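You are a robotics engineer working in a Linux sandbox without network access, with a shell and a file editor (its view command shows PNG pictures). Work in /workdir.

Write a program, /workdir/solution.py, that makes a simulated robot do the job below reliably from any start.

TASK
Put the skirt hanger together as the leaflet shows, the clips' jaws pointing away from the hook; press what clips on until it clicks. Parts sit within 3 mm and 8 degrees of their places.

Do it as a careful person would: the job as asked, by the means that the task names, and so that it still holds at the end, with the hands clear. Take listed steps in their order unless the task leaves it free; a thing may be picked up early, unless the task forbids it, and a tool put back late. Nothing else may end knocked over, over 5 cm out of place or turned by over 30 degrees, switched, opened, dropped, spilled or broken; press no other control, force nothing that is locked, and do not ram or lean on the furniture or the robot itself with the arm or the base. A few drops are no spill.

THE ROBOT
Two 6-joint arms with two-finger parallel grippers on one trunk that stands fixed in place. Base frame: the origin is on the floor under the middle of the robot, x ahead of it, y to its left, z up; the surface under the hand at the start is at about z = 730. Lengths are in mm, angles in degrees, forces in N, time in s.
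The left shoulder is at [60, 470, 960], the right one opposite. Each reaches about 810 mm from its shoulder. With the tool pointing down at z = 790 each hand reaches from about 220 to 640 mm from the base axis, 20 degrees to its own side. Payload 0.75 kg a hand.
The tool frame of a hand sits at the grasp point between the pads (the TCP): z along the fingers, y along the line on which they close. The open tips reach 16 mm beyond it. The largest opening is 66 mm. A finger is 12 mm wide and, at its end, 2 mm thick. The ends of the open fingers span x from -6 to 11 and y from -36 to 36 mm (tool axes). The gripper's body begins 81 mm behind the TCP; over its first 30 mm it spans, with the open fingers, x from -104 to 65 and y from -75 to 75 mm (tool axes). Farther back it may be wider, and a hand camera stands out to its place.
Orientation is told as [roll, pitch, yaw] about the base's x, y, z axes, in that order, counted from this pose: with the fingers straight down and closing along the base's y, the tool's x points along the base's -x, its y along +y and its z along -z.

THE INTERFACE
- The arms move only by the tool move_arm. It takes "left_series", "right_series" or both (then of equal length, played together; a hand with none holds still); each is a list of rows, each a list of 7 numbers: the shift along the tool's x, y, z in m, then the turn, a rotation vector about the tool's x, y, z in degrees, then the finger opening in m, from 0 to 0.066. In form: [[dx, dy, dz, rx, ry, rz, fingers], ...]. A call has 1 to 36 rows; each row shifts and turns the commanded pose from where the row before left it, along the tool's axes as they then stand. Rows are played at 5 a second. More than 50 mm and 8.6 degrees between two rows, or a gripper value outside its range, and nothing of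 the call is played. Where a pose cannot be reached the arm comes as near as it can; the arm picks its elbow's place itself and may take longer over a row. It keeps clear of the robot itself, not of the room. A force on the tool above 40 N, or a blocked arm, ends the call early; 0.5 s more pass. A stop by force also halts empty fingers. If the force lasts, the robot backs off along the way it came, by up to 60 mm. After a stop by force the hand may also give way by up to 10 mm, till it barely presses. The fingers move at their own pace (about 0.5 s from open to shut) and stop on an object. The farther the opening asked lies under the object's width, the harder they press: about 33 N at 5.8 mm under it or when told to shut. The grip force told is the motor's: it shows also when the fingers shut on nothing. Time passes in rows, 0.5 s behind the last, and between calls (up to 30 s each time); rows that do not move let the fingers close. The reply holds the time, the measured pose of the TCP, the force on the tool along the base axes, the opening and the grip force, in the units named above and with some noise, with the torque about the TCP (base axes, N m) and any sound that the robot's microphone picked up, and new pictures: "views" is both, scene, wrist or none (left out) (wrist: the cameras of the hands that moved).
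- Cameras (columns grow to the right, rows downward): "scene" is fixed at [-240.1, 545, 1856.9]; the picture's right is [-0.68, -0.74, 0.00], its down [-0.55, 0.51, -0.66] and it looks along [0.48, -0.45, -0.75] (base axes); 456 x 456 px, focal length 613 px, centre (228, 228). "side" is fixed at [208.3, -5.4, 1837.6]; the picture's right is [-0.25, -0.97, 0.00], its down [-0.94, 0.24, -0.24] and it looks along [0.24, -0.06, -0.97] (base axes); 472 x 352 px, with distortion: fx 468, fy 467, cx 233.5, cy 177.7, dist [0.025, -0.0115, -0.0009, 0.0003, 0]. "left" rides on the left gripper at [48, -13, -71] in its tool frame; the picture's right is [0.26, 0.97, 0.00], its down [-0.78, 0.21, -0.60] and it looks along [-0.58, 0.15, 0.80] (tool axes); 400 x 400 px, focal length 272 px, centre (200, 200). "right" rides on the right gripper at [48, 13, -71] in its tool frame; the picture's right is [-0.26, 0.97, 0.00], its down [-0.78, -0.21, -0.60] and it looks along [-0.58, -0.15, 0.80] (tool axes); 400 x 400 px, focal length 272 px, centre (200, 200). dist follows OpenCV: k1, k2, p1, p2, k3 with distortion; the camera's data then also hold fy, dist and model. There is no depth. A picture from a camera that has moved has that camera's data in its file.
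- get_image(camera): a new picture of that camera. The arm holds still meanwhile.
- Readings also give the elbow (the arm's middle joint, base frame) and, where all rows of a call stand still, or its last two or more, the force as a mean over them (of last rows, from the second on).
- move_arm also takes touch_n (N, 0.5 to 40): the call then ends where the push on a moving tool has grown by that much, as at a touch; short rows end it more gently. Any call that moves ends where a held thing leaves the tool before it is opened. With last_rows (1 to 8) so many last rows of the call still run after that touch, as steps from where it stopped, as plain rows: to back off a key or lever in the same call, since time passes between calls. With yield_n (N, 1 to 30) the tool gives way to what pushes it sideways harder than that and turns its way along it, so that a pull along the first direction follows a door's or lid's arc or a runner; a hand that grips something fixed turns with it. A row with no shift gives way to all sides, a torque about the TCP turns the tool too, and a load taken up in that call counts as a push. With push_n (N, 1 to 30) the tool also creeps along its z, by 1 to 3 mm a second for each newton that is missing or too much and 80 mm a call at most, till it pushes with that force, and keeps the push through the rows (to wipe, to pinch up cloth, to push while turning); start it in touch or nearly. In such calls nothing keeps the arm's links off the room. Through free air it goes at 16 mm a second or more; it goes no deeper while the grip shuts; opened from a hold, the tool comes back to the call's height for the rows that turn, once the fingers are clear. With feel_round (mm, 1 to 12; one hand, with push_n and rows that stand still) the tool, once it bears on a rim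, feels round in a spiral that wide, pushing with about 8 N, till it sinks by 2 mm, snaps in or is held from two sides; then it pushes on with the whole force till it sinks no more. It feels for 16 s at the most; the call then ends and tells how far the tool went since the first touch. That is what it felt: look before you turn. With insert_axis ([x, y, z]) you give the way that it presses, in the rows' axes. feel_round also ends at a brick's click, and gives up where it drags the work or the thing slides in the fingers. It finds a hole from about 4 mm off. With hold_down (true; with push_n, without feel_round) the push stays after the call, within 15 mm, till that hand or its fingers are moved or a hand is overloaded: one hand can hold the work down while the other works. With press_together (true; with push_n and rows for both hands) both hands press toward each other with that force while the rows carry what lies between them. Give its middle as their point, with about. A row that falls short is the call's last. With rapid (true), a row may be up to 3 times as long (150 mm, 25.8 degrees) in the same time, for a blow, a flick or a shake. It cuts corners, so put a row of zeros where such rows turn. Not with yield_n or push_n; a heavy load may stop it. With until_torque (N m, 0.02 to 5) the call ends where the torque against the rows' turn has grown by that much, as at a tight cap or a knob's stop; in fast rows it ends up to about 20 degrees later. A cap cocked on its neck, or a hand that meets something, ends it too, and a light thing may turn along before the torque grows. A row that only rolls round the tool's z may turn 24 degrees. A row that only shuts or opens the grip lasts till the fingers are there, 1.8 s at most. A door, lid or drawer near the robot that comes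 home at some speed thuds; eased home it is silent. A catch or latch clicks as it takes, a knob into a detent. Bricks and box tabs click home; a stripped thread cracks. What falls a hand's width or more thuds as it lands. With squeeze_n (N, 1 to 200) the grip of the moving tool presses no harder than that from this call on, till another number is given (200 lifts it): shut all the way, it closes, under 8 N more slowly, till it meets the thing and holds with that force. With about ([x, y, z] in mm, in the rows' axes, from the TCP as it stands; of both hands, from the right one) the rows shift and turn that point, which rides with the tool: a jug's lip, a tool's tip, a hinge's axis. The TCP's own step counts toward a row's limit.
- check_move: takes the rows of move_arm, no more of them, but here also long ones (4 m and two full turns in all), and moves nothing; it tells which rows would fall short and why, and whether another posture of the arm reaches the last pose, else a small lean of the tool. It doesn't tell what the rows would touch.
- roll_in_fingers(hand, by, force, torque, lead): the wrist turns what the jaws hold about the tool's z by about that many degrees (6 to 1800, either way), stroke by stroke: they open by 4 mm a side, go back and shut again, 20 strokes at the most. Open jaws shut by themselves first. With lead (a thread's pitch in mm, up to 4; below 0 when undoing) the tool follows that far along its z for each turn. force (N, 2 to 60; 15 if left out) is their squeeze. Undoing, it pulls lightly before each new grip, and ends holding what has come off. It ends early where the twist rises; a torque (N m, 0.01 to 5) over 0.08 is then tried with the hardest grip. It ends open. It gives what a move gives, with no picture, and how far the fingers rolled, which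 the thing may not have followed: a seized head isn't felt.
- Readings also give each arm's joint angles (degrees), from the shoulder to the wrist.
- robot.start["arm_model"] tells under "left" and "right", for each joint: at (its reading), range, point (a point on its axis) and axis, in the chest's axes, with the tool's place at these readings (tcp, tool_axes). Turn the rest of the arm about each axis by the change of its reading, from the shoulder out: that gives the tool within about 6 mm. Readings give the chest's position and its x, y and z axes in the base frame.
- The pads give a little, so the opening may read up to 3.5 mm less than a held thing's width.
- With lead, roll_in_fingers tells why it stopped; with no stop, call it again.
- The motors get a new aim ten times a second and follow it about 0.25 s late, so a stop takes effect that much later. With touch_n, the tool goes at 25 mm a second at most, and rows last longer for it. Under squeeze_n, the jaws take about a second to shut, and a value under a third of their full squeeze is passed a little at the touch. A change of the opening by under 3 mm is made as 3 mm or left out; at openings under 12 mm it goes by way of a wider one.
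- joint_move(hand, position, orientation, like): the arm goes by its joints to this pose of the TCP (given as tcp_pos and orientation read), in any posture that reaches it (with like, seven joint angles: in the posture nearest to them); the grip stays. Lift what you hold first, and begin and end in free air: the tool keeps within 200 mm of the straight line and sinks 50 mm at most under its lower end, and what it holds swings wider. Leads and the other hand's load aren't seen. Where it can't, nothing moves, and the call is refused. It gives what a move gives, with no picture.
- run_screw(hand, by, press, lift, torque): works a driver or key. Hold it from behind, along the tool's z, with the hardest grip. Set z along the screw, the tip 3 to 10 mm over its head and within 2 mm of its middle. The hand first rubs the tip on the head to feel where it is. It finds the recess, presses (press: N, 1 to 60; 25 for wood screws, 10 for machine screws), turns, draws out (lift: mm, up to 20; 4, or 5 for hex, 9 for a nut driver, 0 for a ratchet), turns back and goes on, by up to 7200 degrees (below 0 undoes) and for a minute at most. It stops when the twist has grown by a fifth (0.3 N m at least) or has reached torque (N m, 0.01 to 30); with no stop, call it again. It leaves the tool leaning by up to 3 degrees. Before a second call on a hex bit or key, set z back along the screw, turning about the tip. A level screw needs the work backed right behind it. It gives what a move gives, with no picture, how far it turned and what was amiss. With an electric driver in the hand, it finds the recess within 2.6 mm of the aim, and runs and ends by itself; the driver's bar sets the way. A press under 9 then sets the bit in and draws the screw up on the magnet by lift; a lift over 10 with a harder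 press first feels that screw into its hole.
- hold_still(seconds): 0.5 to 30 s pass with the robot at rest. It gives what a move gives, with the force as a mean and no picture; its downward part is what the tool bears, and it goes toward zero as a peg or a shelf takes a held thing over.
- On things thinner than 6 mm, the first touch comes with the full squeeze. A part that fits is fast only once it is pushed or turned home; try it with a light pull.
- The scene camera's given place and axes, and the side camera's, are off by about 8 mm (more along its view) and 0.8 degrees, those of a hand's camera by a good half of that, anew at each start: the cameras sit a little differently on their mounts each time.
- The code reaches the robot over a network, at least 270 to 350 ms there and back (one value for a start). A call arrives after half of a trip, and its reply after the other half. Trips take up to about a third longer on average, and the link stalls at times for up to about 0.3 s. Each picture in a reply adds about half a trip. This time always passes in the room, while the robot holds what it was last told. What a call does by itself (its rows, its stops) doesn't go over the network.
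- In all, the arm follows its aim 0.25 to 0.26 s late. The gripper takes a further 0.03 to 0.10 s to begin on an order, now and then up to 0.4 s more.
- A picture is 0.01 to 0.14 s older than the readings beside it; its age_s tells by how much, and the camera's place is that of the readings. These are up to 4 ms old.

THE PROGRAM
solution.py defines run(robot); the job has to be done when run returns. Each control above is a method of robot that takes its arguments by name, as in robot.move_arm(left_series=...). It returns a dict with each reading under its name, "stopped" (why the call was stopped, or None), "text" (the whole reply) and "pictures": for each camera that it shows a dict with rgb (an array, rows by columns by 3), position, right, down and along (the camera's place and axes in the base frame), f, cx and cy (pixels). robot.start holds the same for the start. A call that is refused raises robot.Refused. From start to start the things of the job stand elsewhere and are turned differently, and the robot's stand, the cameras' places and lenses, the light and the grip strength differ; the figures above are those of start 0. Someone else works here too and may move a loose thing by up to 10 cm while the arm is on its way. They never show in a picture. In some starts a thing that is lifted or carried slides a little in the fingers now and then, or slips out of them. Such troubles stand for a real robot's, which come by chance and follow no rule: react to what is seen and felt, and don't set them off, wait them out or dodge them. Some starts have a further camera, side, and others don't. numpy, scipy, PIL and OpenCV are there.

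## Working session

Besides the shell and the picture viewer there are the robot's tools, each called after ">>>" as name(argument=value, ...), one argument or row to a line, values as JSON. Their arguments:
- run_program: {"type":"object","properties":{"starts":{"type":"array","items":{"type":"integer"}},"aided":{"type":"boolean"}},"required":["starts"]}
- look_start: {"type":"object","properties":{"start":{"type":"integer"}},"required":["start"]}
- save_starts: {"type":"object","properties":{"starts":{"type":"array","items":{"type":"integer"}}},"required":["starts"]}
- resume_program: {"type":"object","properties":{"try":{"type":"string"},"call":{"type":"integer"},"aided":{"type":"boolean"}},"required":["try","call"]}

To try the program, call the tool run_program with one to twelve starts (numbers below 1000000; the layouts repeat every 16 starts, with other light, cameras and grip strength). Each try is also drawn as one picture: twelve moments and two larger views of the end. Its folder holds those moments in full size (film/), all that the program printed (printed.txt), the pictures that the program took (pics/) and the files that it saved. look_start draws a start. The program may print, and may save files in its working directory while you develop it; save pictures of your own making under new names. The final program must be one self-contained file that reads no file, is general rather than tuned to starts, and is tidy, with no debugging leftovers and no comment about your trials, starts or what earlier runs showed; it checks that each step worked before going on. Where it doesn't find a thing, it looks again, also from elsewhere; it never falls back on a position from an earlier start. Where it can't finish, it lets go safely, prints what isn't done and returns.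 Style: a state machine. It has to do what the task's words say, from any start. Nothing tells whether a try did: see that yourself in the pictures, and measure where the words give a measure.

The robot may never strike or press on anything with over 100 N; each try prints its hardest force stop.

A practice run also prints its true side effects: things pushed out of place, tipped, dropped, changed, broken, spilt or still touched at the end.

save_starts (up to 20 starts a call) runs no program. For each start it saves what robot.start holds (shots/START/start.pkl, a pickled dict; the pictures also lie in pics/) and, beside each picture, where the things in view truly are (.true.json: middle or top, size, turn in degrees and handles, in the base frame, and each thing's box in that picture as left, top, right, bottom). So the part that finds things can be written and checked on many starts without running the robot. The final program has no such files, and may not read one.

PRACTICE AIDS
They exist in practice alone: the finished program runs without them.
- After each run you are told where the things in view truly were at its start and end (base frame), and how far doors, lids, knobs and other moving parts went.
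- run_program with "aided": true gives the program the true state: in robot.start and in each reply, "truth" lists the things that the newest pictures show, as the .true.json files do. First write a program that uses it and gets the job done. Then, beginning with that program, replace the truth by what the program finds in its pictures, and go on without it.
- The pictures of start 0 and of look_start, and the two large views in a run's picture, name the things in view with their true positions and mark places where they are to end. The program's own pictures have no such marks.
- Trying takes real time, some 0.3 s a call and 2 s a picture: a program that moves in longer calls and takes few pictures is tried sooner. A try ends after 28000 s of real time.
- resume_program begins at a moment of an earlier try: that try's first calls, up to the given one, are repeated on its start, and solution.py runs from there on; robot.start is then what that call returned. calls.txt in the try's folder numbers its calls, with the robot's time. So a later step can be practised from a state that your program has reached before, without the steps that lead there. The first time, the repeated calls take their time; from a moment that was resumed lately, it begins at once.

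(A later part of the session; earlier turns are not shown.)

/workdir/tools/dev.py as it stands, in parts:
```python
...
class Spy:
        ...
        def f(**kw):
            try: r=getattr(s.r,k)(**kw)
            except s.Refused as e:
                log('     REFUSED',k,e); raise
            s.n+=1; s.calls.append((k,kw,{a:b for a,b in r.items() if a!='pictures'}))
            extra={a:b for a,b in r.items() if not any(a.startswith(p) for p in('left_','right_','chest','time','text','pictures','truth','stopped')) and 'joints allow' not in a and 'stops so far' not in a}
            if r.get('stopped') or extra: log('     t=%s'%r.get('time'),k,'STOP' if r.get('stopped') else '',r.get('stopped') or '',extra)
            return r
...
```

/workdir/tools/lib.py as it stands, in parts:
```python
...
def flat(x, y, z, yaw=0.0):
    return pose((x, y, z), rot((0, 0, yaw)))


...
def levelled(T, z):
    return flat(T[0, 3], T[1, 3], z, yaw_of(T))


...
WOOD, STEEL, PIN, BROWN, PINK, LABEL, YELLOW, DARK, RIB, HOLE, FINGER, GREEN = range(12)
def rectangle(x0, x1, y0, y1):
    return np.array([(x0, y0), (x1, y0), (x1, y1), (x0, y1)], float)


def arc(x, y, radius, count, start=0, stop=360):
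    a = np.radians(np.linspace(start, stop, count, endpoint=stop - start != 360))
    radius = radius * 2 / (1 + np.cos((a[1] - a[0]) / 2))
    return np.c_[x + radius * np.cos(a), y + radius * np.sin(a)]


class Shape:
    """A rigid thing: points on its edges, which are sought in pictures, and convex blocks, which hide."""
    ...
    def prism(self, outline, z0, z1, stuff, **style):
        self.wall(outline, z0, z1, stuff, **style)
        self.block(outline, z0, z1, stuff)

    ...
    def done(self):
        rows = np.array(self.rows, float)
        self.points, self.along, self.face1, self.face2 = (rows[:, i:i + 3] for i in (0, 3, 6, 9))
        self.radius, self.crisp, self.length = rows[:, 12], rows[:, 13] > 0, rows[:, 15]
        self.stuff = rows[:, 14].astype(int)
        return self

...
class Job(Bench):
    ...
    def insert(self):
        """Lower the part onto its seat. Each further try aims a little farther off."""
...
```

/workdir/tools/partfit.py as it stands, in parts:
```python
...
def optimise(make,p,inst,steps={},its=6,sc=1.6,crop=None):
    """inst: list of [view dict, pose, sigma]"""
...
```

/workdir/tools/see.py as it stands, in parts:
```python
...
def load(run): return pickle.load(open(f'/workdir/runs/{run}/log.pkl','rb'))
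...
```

```bash
cd /workdir; cat src/f_bench.py; cat tools/dev.py tools/build.sh tools/o.sh
```

```text
# ---------------------------------------------------------------------------- the bench

Sighting = namedtuple("Sighting", "arm q frame weight lay")
Touch = namedtuple("Touch", "arm q height lay")


class Bench:
    """Both arms and the frame. Sightings of the frame tell where it lies and how far the arms' readings are off."""
    ERROR_SPREAD = np.array([1, 1.5, 1.5, 2.5, 2.5, 2, 6, 6, 4, 0.3, 0.3, 0.3, 2.5])

    def __init__(self, robot):
        self.robot = robot
        self.arms = self.left, self.right = Arm(robot, "left"), Arm(robot, "right")
        self.lays, self.sightings, self.touches = [], [], []
        self.random = np.random.default_rng(1)
        self.frame, self.hanger = None, frame_shape()

    def search_frame(self, arm, attempt):
        """A rough pose of the frame from pictures taken high above the table, or None."""
        views = []
        x, y = ((340, -130), (420, -60), (300, -220), (440, -200))[attempt % 4]
        for turn, lean in ((0, -20), (-15, 12), (40, -5)):
            place = np.array([x, y if arm is self.right else y + 170, 1020.0])
            arm.travel(arm.over(place, -arm.side * (15 + turn), 0, lean), look=True)
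            arm.find_mount()
            views.append(arm.view())
        score, guess = Plan(views).spot(SHAPES["frame"], WOOD, TABLE, 7.7)[0]
        log("search", score, guess[:2, 3], yaw_of(guess))
        return guess if score > 0.35 else None

    def sight_frame(self, arm, sigma, others=()):
        """Fit the frame in the arm's picture, and add that to the calibration."""
        view = arm.view()
        fit = view.fit(self.hanger, self.frame, sigma, pose(act(arm.tool, (0, 0, -40))), others)
        log("sight", arm.name, fit.seen, fit.share, untwist(inv(self.frame) @ fit.pose))
        if fit.share < 0.6 or fit.seen < 60:
            return False
        spread = np.linalg.inv(fit.information + 1e-4 * np.eye(6)) + np.diag([0.4] * 3 + [0.2] * 3) ** 2
        self.sightings.append(Sighting(arm, arm.q, inv(view.camera) @ fit.pose,
                                       np.linalg.cholesky(np.linalg.inv(spread)).T, len(self.lays) - 1))
        self.adjust()
        self.frame = self.lay(-1)
        return True

    def adjust(self):
        """The arms' errors and the frame's places that agree best with all sightings and touches."""
        def sighting_miss(s, error, lay):
            pivot = pose(act(s.arm.true_pose(s.q), (0, 0, -40)))
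            seen = s.arm.camera_pose(s.q, error) @ s.frame
            return s.weight @ untwist(inv(pivot) @ seen @ inv(flat(lay[0], lay[1], TABLE, lay[2])) @ pivot)

        def touch_miss(t, error, lay):
            return (act(t.arm.true_pose(t.q, error), TIP)[2:] - t.height) / 0.2

        n = len(self.ERROR_SPREAD)
        x = np.r_[self.left.error, self.right.error, np.ravel(self.lays)]
        prior = np.r_[np.tile(self.ERROR_SPREAD ** -2, 2), np.zeros(len(x) - 2 * n)]
        records = [(s, sighting_miss) for s in self.sightings] + [(t, touch_miss) for t in self.touches]
        for sweep in range(3):
            H, g = np.diag(prior + 1e-6), prior * x
            for record, miss in records:
                used = np.r_[np.arange(n) + n * self.arms.index(record.arm), np.arange(3) + 2 * n + 3 * record.lay]
                r, *nudged = (miss(record, v[:n], v[n:]) for v in x[used] + 0.01 * np.eye(n + 4, n + 3, -1))
                J = (nudged - r).T / 0.01
                trust = 1 / max(1, np.linalg.norm(r) / 4) if sweep else 1
                H[np.ix_(used, used)] += trust * J.T @ J
                g[used] += trust * J.T @ r
            x = x - np.linalg.solve(H, g)
        self.left.error, self.right.error, self.lays = x[:n], x[n:2 * n], list(x[2 * n:].reshape(-1, 3))

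    def lay(self, index):
        return flat(*self.lays[index][:2], TABLE, self.lays[index][2])

    def viewpoint(self, arm, heights):
        """A pose that shows much of the frame, in a posture unlike those that have seen it before."""
        known = [s.q for s in self.sightings if s.arm is arm] + [arm.q]
        best, merit = None, 0
        for _ in range(40):
            point = act(self.frame, (self.random.choice((-120, 120)), self.random.choice((70, 70, -50)), 8))
            T = arm.over(point, arm.bearing(point) + self.random.uniform(-150, 150), self.random.uniform(*heights),
                         self.random.uniform(-12, 22))
            if T is None or T[0, 3] > 520:
                continue
            view = View(arm.picture(), T @ arm.mount, arm.white)
            view.mask_fingers(T, OPEN)
            shown = view.visible(SHAPES["frame"], self.frame, ())[4].sum()
            novelty = min(np.linalg.norm((arm.joints(T) - q) * (1, 1, 1, 1, 1, 0.3)) for q in known)
            if min(shown, 350) * novelty > merit:
                best, merit = T, min(shown, 350) * novelty
        return best

    def calibrate(self, arm, count):
        """Look at the frame from several sides. Tells whether it was where it was thought to be."""
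        seen = 0
        for attempt in range(count + 3):
            known = sum(s.arm is arm for s in self.sightings)
            goal = self.viewpoint(arm, (170, 220) if known < 2 else (70, 150))
            if goal is not None:
                arm.travel(goal, look=True)
                fresh = not any(s.lay == len(self.lays) - 1 for s in self.sightings)
                scale = 1 if known < 2 or fresh else 0.4
                seen += self.sight_frame(arm, np.array([7, 7, 6, 2, 2, 2.5]) * scale)
            if seen == count:
                return True
        return False

    def locate(self, arm, count):
        """Search for the frame and take so many sightings of it. Tells whether it was found."""
        self.other(arm).park()
        for attempt in range(6):
            guess = self.search_frame(arm, attempt)
            if guess is not None:
                self.frame = guess
                self.lays.append(np.array([guess[0, 3], guess[1, 3], yaw_of(guess)]))
                if self.calibrate(arm, count):
                    return True
        return False

    def tie(self, arm, lay):
        """If the arm finds the frame where it saw it before, the other arm's sightings since are of the same place."""
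        self.other(arm).park()
        self.frame = self.lay(lay)
        arm.travel(self.viewpoint(arm, (100, 150)), look=True)
        if not self.see_frame(arm, (3, 3, 3, 0.7, 0.7, 1)) or apart(self.frame, self.lay(lay)) > 3:
            return False
        self.sightings = [s._replace(lay=len(self.lays) - 1) if s.lay == lay else s for s in self.sightings]
        self.adjust()
        self.frame = self.lay(-1)
        return True

    def sound(self, arm, point):
        """Touch the bare table with the shut fingers, and add that to the calibration."""
        goal = pinch(point, arm.bearing(point))
        if arm.joints(raised(goal, 60)) is None or arm.joints(raised(goal, -6)) is None:
            return
        arm.opening = 0
        arm.travel(raised(goal, 12))
        arm.go(raised(goal, -6), step=2, free=False)
        miss = act(arm.tool, TIP)[2] - TABLE
        log("sound", arm.name, point, miss, arm.force)
        if abs(miss) < 4:
            self.touches.append(Touch(arm, arm.q, TABLE, 0))
        arm.go(raised(goal, 40), free=False)
        arm.opening = OPEN
        self.adjust()

    def map_from(self, arm, goals):
        self.other(arm).park()
        views = []
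        for goal in goals:
            if goal is not None:
                arm.travel(goal, look=True)
                views.append(arm.view())
        return Plan(views)

    def survey(self, arm, middle):
        """A map of a third of the table."""
        spots = ((290, -70), (290, 70), (430, -80), (430, 50), (530, -20))
        return self.map_from(arm, [arm.over(np.array([x, middle + y, TABLE]), 0, 230) for x, y in spots])

    def look_around(self, arm, point):
        """A map of the table around a point."""
        yaws = arm.bearing(point) + np.array([-50, 50])
        return self.map_from(arm, [arm.over(point - rot(UP * yaw) @ (30, 0, 0), yaw, 170) for yaw in yaws])

    def frame_way(self, goal, lane):
        """Poses that take the frame to the goal; it is turned in the middle of the lane between the trays."""
        (x, y), yaw = self.frame[:2, 3], yaw_of(self.frame)
        end = np.array([*goal[:2, 3], yaw + wrap(yaw_of(goal) - yaw)])
        corners = [np.array([x, y, yaw]), end]
        if abs(end[2] - yaw) > 8:
            corners[1:1] = np.array([(x, lane, yaw), (end[0], lane, yaw), (end[0], lane, end[2])])
        way = corners[:1]
        for a, b in zip(corners, corners[1:]):
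            count = int(np.abs((b - a) / (25, 25, 8)).max() + 0.8)
            way += [a + (b - a) * (k + 1) / count for k in range(count)]
        return [flat(x, y, TABLE, yaw) for x, y, yaw in way]

    def frame_hold(self, way):
        """The arm and the grasp that take the frame farthest along a way, the wood's width there, and how far."""
        spots = [(k * LEG_X, y, 90, 17.6) for k in (-1, 1) for y in (-54, 6, 56)]
        spots += [(x, RAIL_Y, 0, 25) for x in (-105, -55, 55, 105)]
        best, merit = None, 0
        free = [arm for arm in self.arms if not arm.laden]
        for arm, (x, y, yaw, width), turn, lean in product(free, spots, (0, 180), (0, 20, -20)):
            grasp = pinch((x, y, 1.5 + 0.08 * abs(lean)), yaw + turn, lean)
            q = arm.joints(way[0] @ grasp)
            if q is None or act(way[0], (x, y, 0))[0] > 500 or arm.joints(raised(way[0] @ grasp, 60)) is None:
                continue
            reached, margin = 0, 20
            while reached < len(way) and q is not None and arm.chain.margin(q) > 4:
                reached, margin = reached + 1, min(margin, arm.chain.margin(q))
                q = arm.joints(way[reached % len(way)] @ grasp, q)
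            if reached - 1 + 0.03 * margin - 0.02 * abs(lean) > merit:
                best, merit = (arm, grasp, width, reached), reached - 1 + 0.03 * margin - 0.02 * abs(lean)
        return best

    def see_frame(self, arm, sigma, pivot=None, others=(), shape=None):
        """Bring the frame's pose up to date from the arm's picture. Tells whether it was seen."""
        fit = arm.view().fit(shape or self.hanger, levelled(self.frame, TABLE), sigma, pivot, others)
        log("see frame", arm.name, fit.seen, fit.share, untwist(inv(self.frame) @ fit.pose))
        if fit.share > (0.45 if apart(fit.pose, self.frame) < 4 else 0.58) and fit.seen > 40:
            self.frame = fit.pose
            return True
        return False

    def drag_frame(self, way):
        """Take the frame along a way as far as one grasp allows. Tells whether it was seen afterwards."""
        hold = self.frame_hold(way)
        if hold is None:
            return False
        arm, grasp, width, reached = hold
        log("drag", arm.name, P(grasp), reached, len(way))
        self.other(arm).park()
        arm.opening = OPEN
        arm.travel(raised(self.frame @ grasp, 50), look=True)
        if not self.see_frame(arm, (3, 3, 2, 0.5, 0.5, 1), pose(act(self.frame @ grasp, TIP))):
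            return False
        arm.opening = width + 20
        arm.descend(self.frame @ grasp, 14)
        arm.grip(0)
        held = inv(arm.tool) @ self.frame
        log("gripped", arm.width, P(held))
        if abs(arm.width - width) < 4:
            rise = self.frame[2, 3] - TABLE
            arm.go(*(raised(T, rise) @ inv(held) for T in way[1:reached]), step=15)
        log("dragged", arm.width, arm.force)
        self.frame = levelled(arm.tool @ held, TABLE)
        arm.grip(width + 20)
        arm.lift(25)
        arm.opening = OPEN
        arm.go(raised(arm.tool, 45), look=True)
        seen = self.see_frame(arm, (4, 4, 2, 0.5, 0.5, 3), pose(act(self.frame @ grasp, TIP)))
        self.frame = levelled(self.frame, TABLE)
        return seen

    def other(self, arm):
        return self.right if arm is self.left else self.left




# ---- DEV
import builtins, pickle, traceback, base64, time as _time
LOGF=open('out.txt','w'); DATA=[]; VIEWS=[]; FITS=[]; SPY=[]; JOB=[]
def log(*a):
    builtins.print('#%d'%(SPY[0].n if SPY else 0),*[np.round(x,2) if isinstance(x,(np.ndarray,float,np.floating)) else [round(float(y),2) for y in x] if isinstance(x,list) and x and isinstance(x[0],float) else x for x in a],file=LOGF); LOGF.flush()
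np.set_printoptions(suppress=True,linewidth=220,precision=2)
class Spy:
    def __init__(s,robot): s.r=robot; s.start=robot.start; s.Refused=robot.Refused; s.n=0; s.calls=[('start',{},robot.start)]; SPY[:]=[s]
    def __getattr__(s,k):
        def f(**kw):
            try: r=getattr(s.r,k)(**kw)
            except s.Refused as e:
                log('     REFUSED',k,e); raise
            s.n+=1; s.calls.append((k,kw,{a:b for a,b in r.items() if a!='pictures'}))
            extra={a:b for a,b in r.items() if not any(a.startswith(p) for p in('left_','right_','chest','time','text','pictures','truth','stopped')) and 'joints allow' not in a and 'stops so far' not in a}
            if r.get('stopped') or extra: log('     t=%s'%r.get('time'),k,'STOP' if r.get('stopped') else '',r.get('stopped') or '',extra)
            return r
        return f
    def dump(s):
        pickle.dump((s.calls,DATA,VIEWS,FITS),open('log.pkl','wb'))
def truth(robot,name=None):
    for k,kw,r in reversed(robot.calls):
        if r.get('truth'):
            t=r['truth']; t=t['things'] if isinstance(t,dict) else t
            return [x for x in t if name is None or x['name'].endswith(name)]
    return []
def TRUE(name,T):
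    t=truth(SPY[0],name)
    if not t: return ''
    t=min(t,key=lambda x:np.hypot(*(np.array(x['centre'][:2])-T[:2,3])))
    return 'true(%d %d %d y%d t%d)'%(*t['centre'][:2],t['foot_top_z'][0],t['yaw'],t['tilt'])
def REL(name,frame,part):
    fr=truth(SPY[0],'frame'); ps=truth(SPY[0],name)
    if not(fr and ps): return ''
    Tf=flat(*fr[0]['centre'][:2],730,fr[0]['yaw']); est=inv(frame)@part
    tr=min((inv(Tf)@flat(*p['centre'][:2],p['foot_top_z'][0],p['yaw']) for p in ps),key=lambda T:apart(T,est))
    return 'bias(%.1f %.1f %.1f y%.1f)'%(*(est-tr)[:3,3],wrap(yaw_of(est)-yaw_of(tr),180))
def P(T): return '(%.1f %.1f %.1f y%.1f t%.1f)'%(*T[:3,3],yaw_of(T),tilt_of(T))
_view=Arm.view
def _spy_view(self):
    v=_view(self); v.id=len(VIEWS)
    VIEWS.append(dict(n=SPY[0].n,arm=self.name,camera=v.camera,white=v.white,tool=self.tool,width=self.width,q=self.q,error=self.error,picture=self.reply['pictures'][self.name]))
    return v
Arm.view=_spy_view
_fit=View.fit
def _spy_fit(self,shape,guess,sigma,pivot=None,others=()):
    f=_fit(self,shape,guess,sigma,pivot,others)
    if hasattr(self,'id'):
        nm=lambda s:([k for k in SHAPES if SHAPES[k] is s]+['hanger%d'%(len(STEPS)-len(JOB[0].steps))])[0]
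        FITS.append(dict(view=self.id,shape=nm(shape),guess=guess,sigma=np.array(sigma),pivot=pivot,others=[(nm(s),T) for s,T in others],pose=f.pose,share=f.share,seen=f.seen))
    return f
View.fit=_spy_fit
def WHERE():
    import sys
    return ' '.join('%s:%d'%(f.name,f.lineno) for f in traceback.extract_tb(sys.exc_info()[2])[1:])
def HOVER(J):
    if not truth(SPY[0]): return ''
    J.arm.look(); return REL(J.name,J.frame,J.arm.tool@J.held)
class _Pickler(pickle.Pickler):
    def persistent_id(s,o):
        if o is SPY[0]: return 'robot'
        if isinstance(o,Plan): return 'plan'
        for c in (Move,Sighting,Touch,Arm,Chain,Shape):
            if o is c: return c.__name__
class _Unpickler(pickle.Unpickler):
    def persistent_load(s,k): return SPY[0] if k=='robot' else None if k=='plan' else globals()[k]
def mark(J,tag):
    keep=[a.reply for a in J.arms]
    for a in J.arms: a.reply={}
    st={k:v for k,v in J.__dict__.items() if k not in('hanger','checkpoint','set_up')}
    with open('mark_%s.pkl'%tag,'wb') as f: _Pickler(f).dump(st)
    for a,r in zip(J.arms,keep): a.reply=r
    log('MARK',tag,'t=',SPY[0].calls[-1][2].get('time'),'cpu %.0f'%_time.process_time())
STATE=None
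def run(robot):
    robot=Spy(robot)
    try:
        if STATE:
            import io
            J=Job.__new__(Job); J.__dict__.update(robot=robot,area=True,origin=None,askew=False,effort=0,looks=0,pushes=0); J.__dict__.update(_Unpickler(io.BytesIO(base64.b64decode(STATE))).load()); JOB[:]=[J]
            J.steps=STEPS[len(STEPS)-len(J.steps):]; J.hanger=hanger_shape(len(STEPS)-len(J.steps))
            for a in J.arms: a.laden=False; a.read({**robot.start,'pictures':{}})
            J.set_up=J.choose; J.checkpoint=J.search
        else:
            J=Job(robot); JOB[:]=[J]
        J.run()
    except Exception: log(traceback.format_exc())
    log('END',len(STEPS)-len(JOB[0].steps),'t=',robot.calls[-1][2].get('time'),'cpu %.0f'%_time.process_time())
    robot.dump()
#!/bin/bash
# usage: build.sh [mark file [extra file]] : development build
cd /workdir
cat src/*.py tools/dev.py $2 > solution.py
if [ -n "$1" ]; then echo "STATE='$(base64 -w0 $1)'" >> solution.py; fi
cat src/*.py > tools/lib.py
python3 -m py_compile solution.py
#!/bin/bash
# o.sh RUN [grep -v pattern]
for r in /workdir/runs/$1*; do echo "== $(basename $r)"; grep -Ev "^#[0-9]+ (sight|search|STATE|held|see frame|level|at |appears|in hand|grip |dragged|gripped${2:+|$2})" $r/out.txt | cut -c1-${W:-170}; done
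```

```bash
cd /workdir; cat tools/see.py tools/partfit.py tools/ed.py tools/offline.py; cat /tmp/h.py; ls runs | tail -8
```

```text
"""python3 tools/see.py RUN [first_call last_call [scale [cols]]]: montage of the views with the fits drawn in."""
import sys,pickle
sys.path.insert(0,'/workdir/tools')
from lib import *
np.set_printoptions(suppress=True,linewidth=220,precision=2)
for _n in range(len(STEPS)+1):
    SHAPES['hanger%d'%_n]=hanger_shape(_n)
def load(run): return pickle.load(open(f'/workdir/runs/{run}/log.pkl','rb'))
def mkview(d):
    v=View(d['picture'],d['camera'],d['white']); v.mask_fingers(d['tool'],d['width']); return v
def draw(im,v,shape,T,others,s,col):
    i,uv,n,w,c=v.visible(shape,T,others)
    for p in (uv+0.5)*s-0.5: cv2.circle(im,(int(round(p[0]*16)),int(round(p[1]*16))),8 if s<1.5 else 12,col,-1,cv2.LINE_AA,4)
def tile(d,fits,s,crop=None):
    v=mkview(d); im=cv2.resize(d['picture']['rgb'],None,fx=s,fy=s,interpolation=cv2.INTER_CUBIC).copy()
    for f in fits: draw(im,v,SHAPES[f['shape']],f['pose'],[(SHAPES[a],b) for a,b in f['others']],s,(0,255,0) if f['share']>.6 else (255,0,0))
    if crop: im=im[int(crop[1]*s):int(crop[3]*s),int(crop[0]*s):int(crop[2]*s)].copy()
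    cv2.putText(im,'#%d %s '%(d['n'],d['arm'][0])+' '.join('%s%.2f'%(f['shape'][0],f['share']) for f in fits[:5]),(2,12),0,0.42,(255,255,0),1,cv2.LINE_AA)
    return im
def sheet(ims,cols,out='/workdir/v/m.png'):
    h=max(i.shape[0] for i in ims); w=max(i.shape[1] for i in ims); rows=(len(ims)+cols-1)//cols
    M=np.zeros((rows*h,min(cols,len(ims))*w,3),np.uint8)
    for k,i in enumerate(ims): M[k//cols*h:k//cols*h+i.shape[0],k%cols*w:k%cols*w+i.shape[1]]=i
    cv2.imwrite(out,M[...,::-1])
if __name__=='__main__':
    a=sys.argv; calls,DATA,V,F=load(a[1]); lo,hi=(int(a[2]),int(a[3])) if len(a)>3 else (0,10**6)
    s=float(a[4]) if len(a)>4 else 0.8; cols=int(a[5]) if len(a)>5 else 4
    crop=[int(x) for x in a[6].split(',')] if len(a)>6 else None
    seen={}
    for k,d in enumerate(V):
        if lo<=d['n']<=hi: seen.setdefault((d['n'],d['arm']),[d,[]])[1].extend(f for f in F if f['view']==k)
    print(len(seen),'views'); sheet([tile(d,f,s,crop) for d,f in list(seen.values())[:24]],cols)
import sys
sys.path.insert(0,'/workdir/tools')
from see import *
def score(v,shape,T):
    i,uv,n,w,c=v.visible(shape,T,())
    off,sc,ex=v.profiles(uv,n,shape.stuff[i],c,4)
    pick=(np.arange(len(i)),(sc*np.exp(-0.5*(off/2.5)**2)).argmax(1))
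    return (w*ramp(sc[pick],.05,.4)*(0.7*np.exp(-0.5*(ex[pick]/0.8)**2)+.3*np.exp(-0.5*(ex[pick]/2)**2))).sum()/w.sum()
def optimise(make,p,inst,steps={},its=6,sc=1.6,crop=None):
    """inst: list of [view dict, pose, sigma]"""
    vs=[mkview(d) for d,_,_ in inst]; Ts=[T for _,T,_ in inst]
    for it in range(its):
        sh=make(p); sh_=[]
        for j,(d,T0,sg) in enumerate(inst):
            f=vs[j].fit(sh,T0,sg); Ts[j]=f.pose; sh_.append(round(float(f.share),2))
        for k in p:
            st=(0.4 if it<2 else .15)*steps.get(k,1); best=None
            if st==0: continue
            for dd in (0,-st,st,-2*st,2*st):
                q=dict(p); q[k]+=dd
                if k.startswith('r') and q[k]<0: continue
                s2=make(q); m=np.mean([score(v,s2,T) for v,T in zip(vs,Ts)])
                if best is None or m>best[0]+1e-3: best=(m,q)
            p=best[1]
        print(round(best[0],3),sh_,{k:round(x,2) for k,x in p.items()})
    for (d,_,_),T in zip(inst,Ts): print(d['n'],untwist(T)[:3],round(yaw_of(T),1),round(tilt_of(T),1))
    ims=[]; sh=make(p)
    for (d,_,_),v,T in zip(inst,vs,Ts):
        im=cv2.resize(d['picture']['rgb'],None,fx=sc,fy=sc,interpolation=cv2.INTER_CUBIC).copy(); draw(im,v,sh,T,(),sc,(0,255,0))
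        if crop:
            u=(v.pixels(act(inv(v.camera)@T,(0,0,5)))*sc).astype(int); u=np.clip(u,crop,im.shape[0]-crop); im=im[u[1]-crop:u[1]+crop,u[0]-crop:u[0]+crop]
        ims.append(im)
    sheet(ims,3 if not crop else 4); return p
def edit(path,*pairs):
    path='/workdir/'+path; s=open(path).read()
    for a,b in zip(pairs[::2],pairs[1::2]):
        assert s.count(a)==1,(a,s.count(a))
        s=s.replace(a,b)
    open(path,'w').write(s)
def between(path,a,b,new):
    path='/workdir/'+path; s=open(path).read(); i=s.index(a); j=s.index(b,i)
    open(path,'w').write(s[:i]+new+s[j:])
import sys,pickle,types
sys.path.insert(0,'/workdir/tools')
import lib
from see import *
class Fake:
    class Refused(Exception): pass
class U(pickle.Unpickler):
    def persistent_load(s,k): return Fake() if k=='robot' else None if k=='plan' else getattr(lib,k)
lib.log=lambda *a:None
def job(run,tag):
    J=Job.__new__(Job); J.__dict__.update(U(open(f'/workdir/runs/{run}/mark_{tag}.pkl','rb')).load()); return J
import sys; sys.path.insert(0,'/workdir/tools')
from partfit import *
def hook(p):
    s=Shape(1.5); h=p['h']
    s.prism(rectangle(-p['w'],p['w'],p['y0'],p['y1']),0,h,DARK,crisp=True)
    s.prism(rectangle(-p['n'],p['n'],p['y1']-1,p['ny']),p['nz'],p['nh'],DARK,crisp=True)
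    for k in (-1,1): s.hole(k*16,-43,p['rh'],h)
    outer,inner=arc(p['cx'],p['cy'],p['ro'],30,-75,195),arc(p['cx'],p['cy'],p['ri'],30,-75,195)
    s.wall(outer,p['nz'],p['nh'],DARK,crisp=True,closed=False); s.wall(inner[::-1],p['nz'],p['nh'],DARK,crisp=True,closed=False)
    for i in range(0,27,3): s.block(np.array([inner[i],outer[i],outer[i+3],inner[i+3]]),p['nz'],p['nh'],DARK)
    return s.done()
calls,DATA,V,F=load('026_start0')
G=lambda n:[d for d in V if d['n']==n][0]
L=lambda n:[f for f in F if V[f['view']]['n']==n and f['shape']=='hook'][-1]['pose']
tip=flat(516,-87.5,734.5,-90)@pose(R=rot((-6.5,0,0)))
inst=[[G(158),flat(528.5,-331.6,743,-89.2),(2,2,1,.4,.4,1)],[G(162),L(162),(2,2,3,1,1,1)],[G(164),L(164),(2,2,3,1,1,1)],[G(176),tip,(3,3,2,2,2,1)],[G(180),tip,(3,3,2,2,2,1)],[G(178),tip,(3,3,2,2,2,1)]]
optimise(hook,dict(h=7,w=27,y0=-53.8,y1=-32.1,n=4,ny=5,nz=0,nh=7.5,rh=3.2,cx=0,cy=28.7,ro=26.3,ri=18.9),inst,its=7)
024_start2
024_start3
024_start8
025_start0
026_start0
027_start0
028_start0
029_start0
```

```bash
cd /workdir; tools/o.sh 029 | sed -n 1,60p; python3 tools/see.py 029_start0 47 125 0.8 5
```

```text
== 029_start0
#0 move right 2.56 (468.0 -446.0 735.0 y88.9 t0.0) (3.8 0.0 18.2 y0.0 t180.0) True
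#1 inspect 0.87 162.81 (468.9 -446.3 733.9 y90.6 t0.4) true(472 -455 735 y-90 t0)
#7 SLID [-0.   0.  -0.   0.   1.9  0. ]
#11 hover [ 0.54  0.53 10.23  0.11 -0.21 -0.17] bias(-1.6 1.5 -0.1 y0.8)
#12 probe [ 0.5   0.31  3.    0.   -0.18 -0.23] [-4.  -4.7  6.2]
#13 down [ 2.3  -1.37  2.78 -0.2  -0.29 -0.12] [-8.6 -8.7  6. ]
#13 IN plate 0
#14 press [ 2.73 -2.17  1.74 -0.4  -0.47 -0.25] [ 3.1  1.6 13. ]
#15 press [ 2.65 -1.93  1.56 -0.3  -0.47 -0.34] [-2.4 -3.9 17.4]
#16      t=943.1 move_arm   {'heard': 'snap, snap'}
#16 press [ 2.48 -2.16  0.16 -0.31 -0.57 -0.36] [ 4.1  3.7 23.5]
#20 CHECK plate 0.76 [-1.6  -0.24  3.1  -0.66  0.65 -0.46] true(482 -95 747 y-91 t0)
#20 MARK 13 t= 949.1 cpu 1
#20 move right 9.55 (518.0 -446.0 735.0 y90.0 t0.0) (-0.0 -1.6 23.1 y-90.0 t172.0) True
#21 inspect 0.97 125.49 (519.5 -446.3 738.3 y90.6 t0.8) true(523 -455 735 y-90 t0)
#39 hover [ 0.44  0.04 14.9  -0.14  0.05 -0.15] bias(-0.4 2.1 -2.8 y0.9)
#40 probe [-0.03 -0.7   5.54 -0.06 -0.05 -0.09] [-2.6 -2.8  2.4]
#41 down [ 0.47 -1.73 -0.78 -0.29 -0.23 -0.01] [0.7 1.3 5.2]
#41 IN marker 0
#42 press [ 0.75 -1.56 -1.08  0.   -0.73 -0.22] [ 4.7  4.1 11.2]
#43      t=990.8 move_arm   {'heard': 'snap'}
#43 press [ 0.25 -1.36 -2.32  0.3  -0.84 -0.39] [-0.5 -3.1 15.9]
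#47 CHECK marker 0.89 [-0.17  0.85  2.05 -0.14 -0.04 -0.33] true(510 -95 735 y-91 t0)
#47 MARK 14 t= 996.8 cpu 2
#47 move right 35.06 (570.0 -414.0 735.0 y-30.0 t0.0) (-5.1 0.0 20.3 y0.0 t148.0) True
#48 inspect 0.78 61.61 (562.4 -409.4 747.3 y-29.7 t0.1) true(575 -425 735 y0 t0)
#49 inspect 0.84 54.58 (560.9 -408.6 749.4 y-29.4 t0.3) true(575 -425 735 y0 t0)
#59 WIDTH 0.0
#63 found 0.73 (572.0 -416.0 735.0 y20.0 t0.0)
#63 found 0.56 (662.0 -212.0 730.0 y0.0 t0.0)
#63 found 0.5 (694.0 -184.0 730.0 y20.0 t0.0)
#63 found 0.46 (710.0 -172.0 730.0 y20.0 t0.0)
#63 found 0.46 (752.0 -598.0 735.0 y20.0 t0.0)
#63 found 0.44 (748.0 -138.0 730.0 y0.0 t0.0)
#63 found 0.43 (742.0 -474.0 735.0 y20.0 t0.0)
#63 found 0.41 (724.0 -158.0 730.0 y0.0 t0.0)
#63 found 0.41 (678.0 -194.0 730.0 y0.0 t0.0)
#63 move right 35.06 (572.0 -416.0 735.0 y50.0 t0.0) (-5.1 0.0 20.3 y0.0 t148.0) True
#64 inspect 0.74 62.28 (563.6 -424.2 747.6 y50.0 t0.1) true(575 -425 735 y0 t0)
#65 inspect 0.82 54.61 (562.3 -425.3 749.2 y49.9 t0.2) true(575 -425 735 y0 t0)
#71 WIDTH 0.0
#78 found 0.82 (572.0 -414.0 735.0 y0.0 t0.0)
#78 found 0.46 (364.0 -234.0 730.0 y20.0 t0.0)
#78 found 0.45 (218.0 -640.0 730.0 y0.0 t0.0)
#78 found 0.45 (350.0 -190.0 735.0 y20.0 t0.0)
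#78 found 0.44 (308.0 -236.0 730.0 y20.0 t0.0)
#78 move right 35.05 (572.0 -414.0 735.0 y-30.0 t0.0) (-5.1 0.0 20.3 y0.0 t148.0) True
#79 inspect 0.76 60.52 (562.5 -409.4 746.8 y-29.8 t0.1) true(575 -425 735 y0 t0)
#80 inspect 0.82 54.9 (560.8 -409.0 748.1 y-29.9 t0.2) true(575 -425 735 y0 t0)
#85 WIDTH 0.0
#92 found 0.95 (572.0 -416.0 730.0 y20.0 t0.0)
#92 found 0.6 (550.0 -66.0 730.0 y20.0 t0.0)
#92 found 0.59 (348.0 26.0 730.0 y20.0 t0.0)
#92 found 0.54 (350.0 -36.0 730.0 y20.0 t0.0)
#92 found 0.52 (288.0 -36.0 735.0 y20.0 t0.0)
#92 found 0.52 (350.0 -186.0 735.0 y20.0 t0.0)
#92 found 0.48 (566.0 -80.0 730.0 y20.0 t0.0)
#92 found 0.48 (290.0 -186.0 735.0 y20.0 t0.0)
#92 found 0.46 (524.0 -102.0 735.0 y0.0 t0.0)
35 views
```

View /workdir/v/m.png

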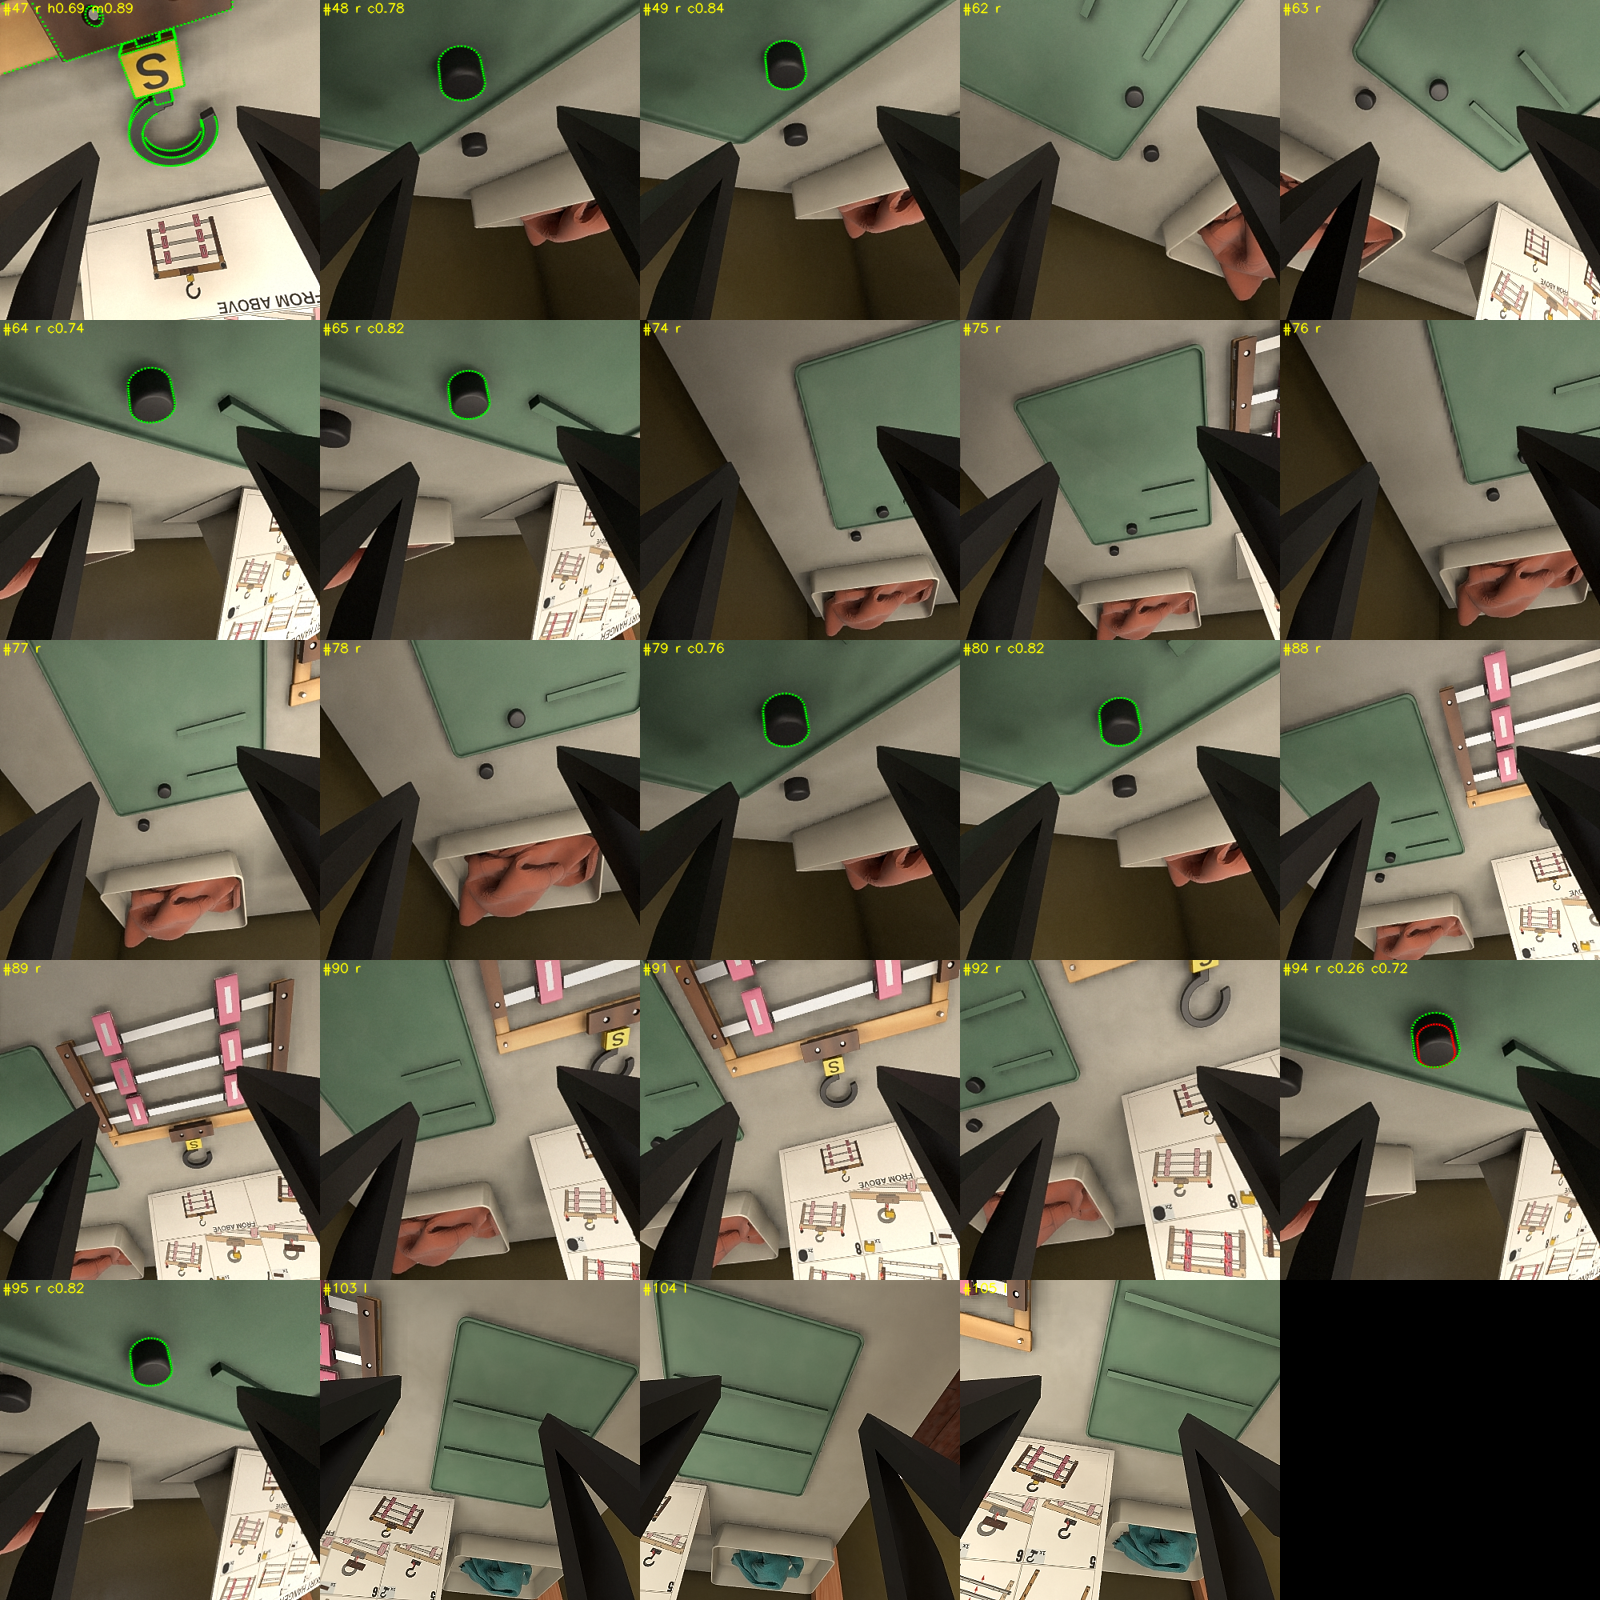

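```bash
cd /workdir; cat > /tmp/c.py <<'E'
import sys; sys.path.insert(0,'/workdir/tools')
from partfit import *
def cap(p):
    s = Shape(1.2)
    s.prism(arc(0, 0, p['R'], 40), 0, p['h'], DARK, radius=p['r'])
    return s.done()
calls,DATA,V,F=load('029_start0')
G=lambda n:[d for d in V if d['n']==n][0]
sg=(3,3,.3,.2,.2,.2)
A=flat(572,-416,735); Bp=flat(636,-471,730)
inst=[[G(n),A,sg] for n in (48,49,64,65,79,62,63,78)]+[[G(n),Bp,(5,5,.3,.2,.2,.2)] for n in (120,121,48,62)]
optimise(cap,dict(R=10.8,h=14,r=1),inst,its=5,sc=3,crop=130)
E
python3 /tmp/c.py; grep -n "" runs/029_start0/out.txt | grep -E "#(2[0-9]|3[0-9]) " | cut -c1-160
```

```text
0.95 [0.98, 1.0, 0.99, 0.99, 0.99, 1.0, 1.0, 1.0, 0.96, 0.96, 1.0, 1.0] {'R': 10.8, 'h': 14, 'r': 1}
0.95 [0.98, 1.0, 0.99, 0.99, 0.99, 1.0, 1.0, 1.0, 0.96, 0.96, 1.0, 1.0] {'R': 10.8, 'h': 14, 'r': 1}
0.951 [0.98, 1.0, 0.99, 0.99, 0.99, 1.0, 1.0, 1.0, 0.96, 0.96, 1.0, 1.0] {'R': 10.8, 'h': 14.15, 'r': 1}
0.952 [0.98, 1.0, 0.99, 0.99, 0.99, 1.0, 1.0, 1.0, 0.97, 0.97, 1.0, 1.0] {'R': 10.8, 'h': 14.15, 'r': 1}
0.952 [0.98, 1.0, 0.99, 0.99, 0.99, 1.0, 1.0, 1.0, 0.97, 0.97, 1.0, 1.0] {'R': 10.8, 'h': 14.15, 'r': 1}
48 [ 571.88 -417.52  735.07] -0.0 0.0
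49 [ 571.62 -417.35  734.93] 0.0 0.0
64 [ 573.08 -415.97  735.32] 0.0 0.0
65 [ 573.12 -415.9   735.15] 0.0 0.0
79 [ 571.98 -417.43  734.99] 0.0 0.0
62 [ 571.85 -414.93  734.98] 0.0 0.0
63 [ 571.42 -414.49  734.99] 0.0 0.0
78 [ 572.26 -414.18  734.99] 0.0 0.0
120 [ 641.25 -472.23  730.37] -0.0 0.0
121 [ 641.62 -472.4   730.29] -0.0 0.0
48 [ 641.29 -475.44  730.05] 0.0 0.0
62 [ 639.82 -471.51  729.98] 0.0 0.0
27:#20 see frame right 620.72 0.59 [-2.07  1.37  0.04  0.01  0.12  0.11]
28:#20 CHECK plate 0.76 [-1.6  -0.24  3.1  -0.66  0.65 -0.46] true(482 -95 747 y-91 t0)
29:#20 MARK 13 t= 949.1 cpu 1
30:#20 STATE choose marker
31:#20 move right 9.55 (518.0 -446.0 735.0 y90.0 t0.0) (-0.0 -1.6 23.1 y-90.0 t172.0) True
32:#20 STATE inspect marker
33:#21 inspect 0.97 125.49 (519.5 -446.3 738.3 y90.6 t0.8) true(523 -455 735 y-90 t0)
34:#21 level (520.3 -446.4 735.0 y90.4 t0.0) 735.0
35:#21 STATE pick marker
36:#29 at [ 1.48 -0.52  0.92  0.01  0.4  -0.16] [-1.9 -0.2  2.4] 40.4
37:#30 grip 25.1 [-2.8 -0.2  2.9]
38:#30 appears [ 1.01  0.32 -2.88 -0.21 -1.32  0.03] 0.95
39:#30 STATE lift marker
40:#31 STATE carry marker
41:#32 held 0.93 88.3 [ 0.01 -0.18 -0.04 -0.07 -0.11  0.02] 25.1
42:#32 see frame right 450.39 0.7 [-0.24  0.61  2.21 -0.32 -0.13 -0.57]
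43:#32 STATE insert marker
44:#39 hover [ 0.44  0.04 14.9  -0.14  0.05 -0.15] bias(-0.4 2.1 -2.8 y0.9)
```

View /workdir/v/m.png

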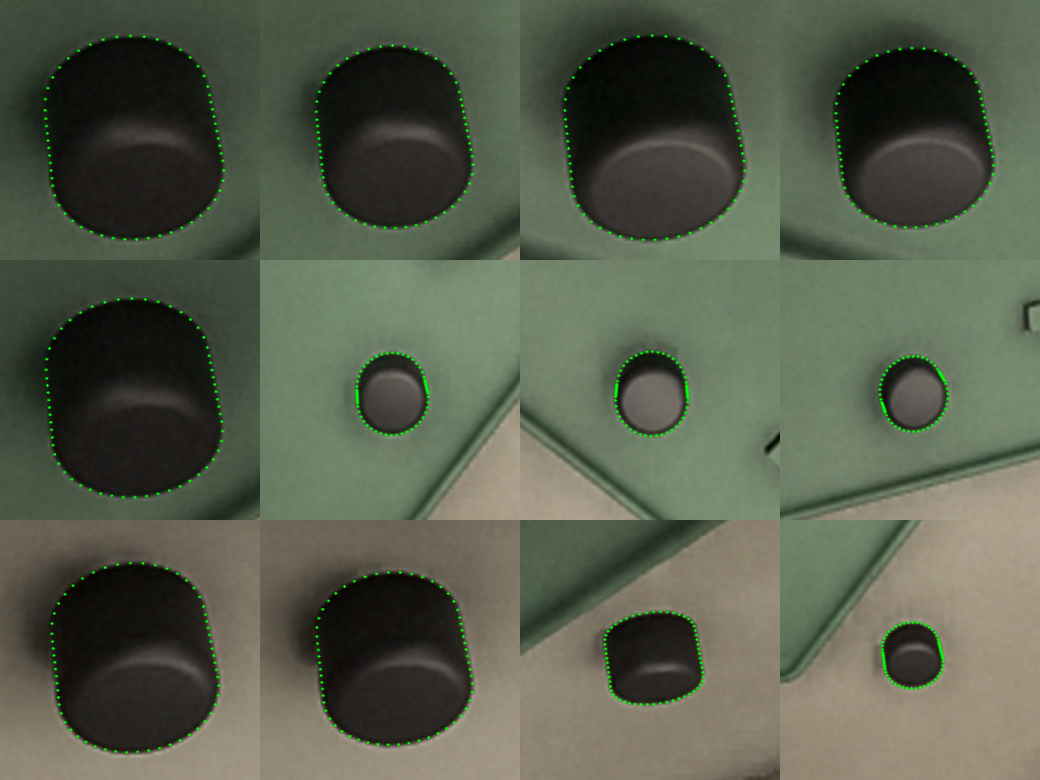

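```bash
cd /workdir; cat > /tmp/c.py <<'E'
import sys; sys.path.insert(0,'/workdir/tools')
from partfit import *
def marker(p):
    s = Shape(1.2); w,l,h,g,z=p['w'],p['l'],p['h'],p['g'],p['z']
    s.prism(rectangle(-w, w, -l, l), z, h, YELLOW, crisp=True)
    s.prism(rectangle(-w, -g, -l, l), 0, z+.5, YELLOW)
    s.prism(rectangle(g, w, -l, l), 0, z+.5, YELLOW)
    return s.done()
calls,DATA,V,F=load('029_start0')
G=lambda n:[d for d in V if d['n']==n][0]
L=lambda n:[f for f in F if V[f['view']]['n']==n and f['shape']=='marker'][-1]['pose']
sg=(3,3,.3,.2,.2,1)
inst=[[G(21),flat(520.3,-446.4,735,90.4),sg],[G(30),levelled(L(30),735),(2,2,.5,.3,.3,1)],[G(47),levelled(L(47),735),sg],[G(91),levelled(L(47),735),sg],[G(32),L(32),(2,2,3,1,1,1)]]
optimise(marker,dict(w=12.9,l=10.9,h=17,g=5.9,z=11),inst,its=5,sc=3,crop=170)
E
python3 /tmp/c.py; python3 - <<'E'
import pickle,json,glob
t=json.load(open(glob.glob('/workdir/shots/0/pics/*scene*.true.json')[0]))
t=t['things'] if isinstance(t,dict) else t
for x in t: print(x)
E
```

```text
0.766 [0.94, 0.72, 0.88, 0.44, 0.87] {'w': 12.9, 'l': 10.9, 'h': 17, 'g': 5.9, 'z': 11.8}
0.777 [0.96, 0.75, 0.89, 0.41, 0.96] {'w': 12.9, 'l': 10.9, 'h': 17, 'g': 5.9, 'z': 11.8}
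0.78 [0.96, 0.75, 0.89, 0.41, 0.96] {'w': 12.9, 'l': 10.9, 'h': 16.85, 'g': 5.9, 'z': 11.8}
0.79 [0.97, 0.84, 0.89, 0.42, 0.97] {'w': 12.9, 'l': 10.9, 'h': 16.7, 'g': 5.9, 'z': 11.8}
0.803 [0.97, 0.89, 0.9, 0.41, 0.96] {'w': 12.75, 'l': 10.9, 'h': 16.7, 'g': 5.9, 'z': 11.8}
21 [ 520.23 -446.58  735.44] 90.4 0.2
30 [ 519.97 -446.91  735.8 ] 90.6 0.5
47 [502.98 -86.75 734.83] 89.8 0.0
91 [501.79 -85.62 734.99] 89.8 0.0
32 [513.31 -87.64 753.32] 90.8 1.0
{'name': 'hanger frame', 'centre': [410.0, -50.0, 741.0], 'size': [292.0, 197.0, 22.0], 'yaw': -90.0, 'tilt': 0, 'foot_top_z': [730.0, 751.0], 'box': [201, 206, 305, 319]}
{'name': 'clip bar', 'centre': [450.0, 180.0, 748.0], 'size': [288.0, 12.0, 10.0], 'yaw': 0.0, 'tilt': 0, 'foot_top_z': [743.0, 753.0], 'box': [102, 257, 185, 343]}
{'name': 'clip bar', 'centre': [450.0, 223.0, 748.0], 'size': [288.0, 12.0, 10.0], 'yaw': 0.0, 'tilt': 0, 'foot_top_z': [743.0, 753.0], 'box': [86, 267, 142, 330]}
{'name': 'clip bar', 'centre': [450.0, 266.0, 748.0], 'size': [288.0, 12.0, 10.0], 'yaw': 0.0, 'tilt': 0, 'foot_top_z': [743.0, 753.0], 'box': [69, 278, 137, 355]}
{'name': 'side strip', 'centre': [450.0, 310.0, 747.0], 'size': [18.0, 148.0, 9.0], 'yaw': -90.0, 'tilt': 0, 'foot_top_z': [743.0, 752.0], 'box': [68, 307, 115, 359]}
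{'name': 'side strip', 'centre': [450.0, 356.0, 747.0], 'size': [18.0, 148.0, 9.0], 'yaw': -90.0, 'tilt': 0, 'foot_top_z': [743.0, 752.0], 'box': [49, 319, 96, 373]}
{'name': 'skirt clip', 'centre': [335.0, -321.0, 745.0], 'size': [24.0, 48.0, 20.0], 'yaw': -86.0, 'tilt': 0, 'foot_top_z': [735.0, 755.0], 'box': [324, 204, 345, 224]}
{'name': 'skirt clip', 'centre': [335.0, -394.0, 745.0], 'size': [24.0, 48.0, 20.0], 'yaw': -95.0, 'tilt': 0, 'foot_top_z': [735.0, 755.0], 'box': [344, 190, 364, 209]}
{'name': 'skirt clip', 'centre': [335.0, -470.0, 745.0], 'size': [24.0, 48.0, 20.0], 'yaw': -88.0, 'tilt': 0, 'foot_top_z': [735.0, 755.0], 'box': [363, 176, 384, 195]}
{'name': 'skirt clip', 'centre': [413.0, -321.0, 745.0], 'size': [24.0, 48.0, 20.0], 'yaw': -86.0, 'tilt': 0, 'foot_top_z': [735.0, 755.0], 'box': [301, 187, 322, 206]}
{'name': 'skirt clip', 'centre': [413.0, -394.0, 745.0], 'size': [24.0, 48.0, 20.0], 'yaw': -95.0, 'tilt': 0, 'foot_top_z': [735.0, 755.0], 'box': [321, 174, 341, 193]}
{'name': 'skirt clip', 'centre': [413.0, -470.0, 745.0], 'size': [24.0, 48.0, 20.0], 'yaw': -88.0, 'tilt': 0, 'foot_top_z': [735.0, 755.0], 'box': [340, 160, 360, 178]}
{'name': 'hanger hook', 'centre': [534.0, -340.0, 746.0], 'size': [56.0, 111.0, 8.0], 'yaw': -90.0, 'tilt': 0, 'foot_top_z': [742.0, 750.0], 'box': [264, 155, 305, 185]}
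{'name': 'head plate', 'centre': [472.0, -455.0, 739.0], 'size': [72.0, 24.0, 9.0], 'yaw': -90.0, 'tilt': 0, 'foot_top_z': [735.0, 744.0], 'box': [317, 153, 342, 172]}
{'name': 'size marker', 'centre': [523.0, -455.0, 743.0], 'size': [26.0, 22.0, 17.0], 'yaw': -90.0, 'tilt': 0, 'foot_top_z': [735.0, 752.0], 'box': [309, 145, 322, 158]}
{'name': 'corner cap', 'centre': [575.0, -425.0, 742.0], 'size': [22.0, 22.0, 14.0], 'yaw': 0.0, 'tilt': 0, 'foot_top_z': [735.0, 749.0], 'box': [289, 143, 298, 152]}
```

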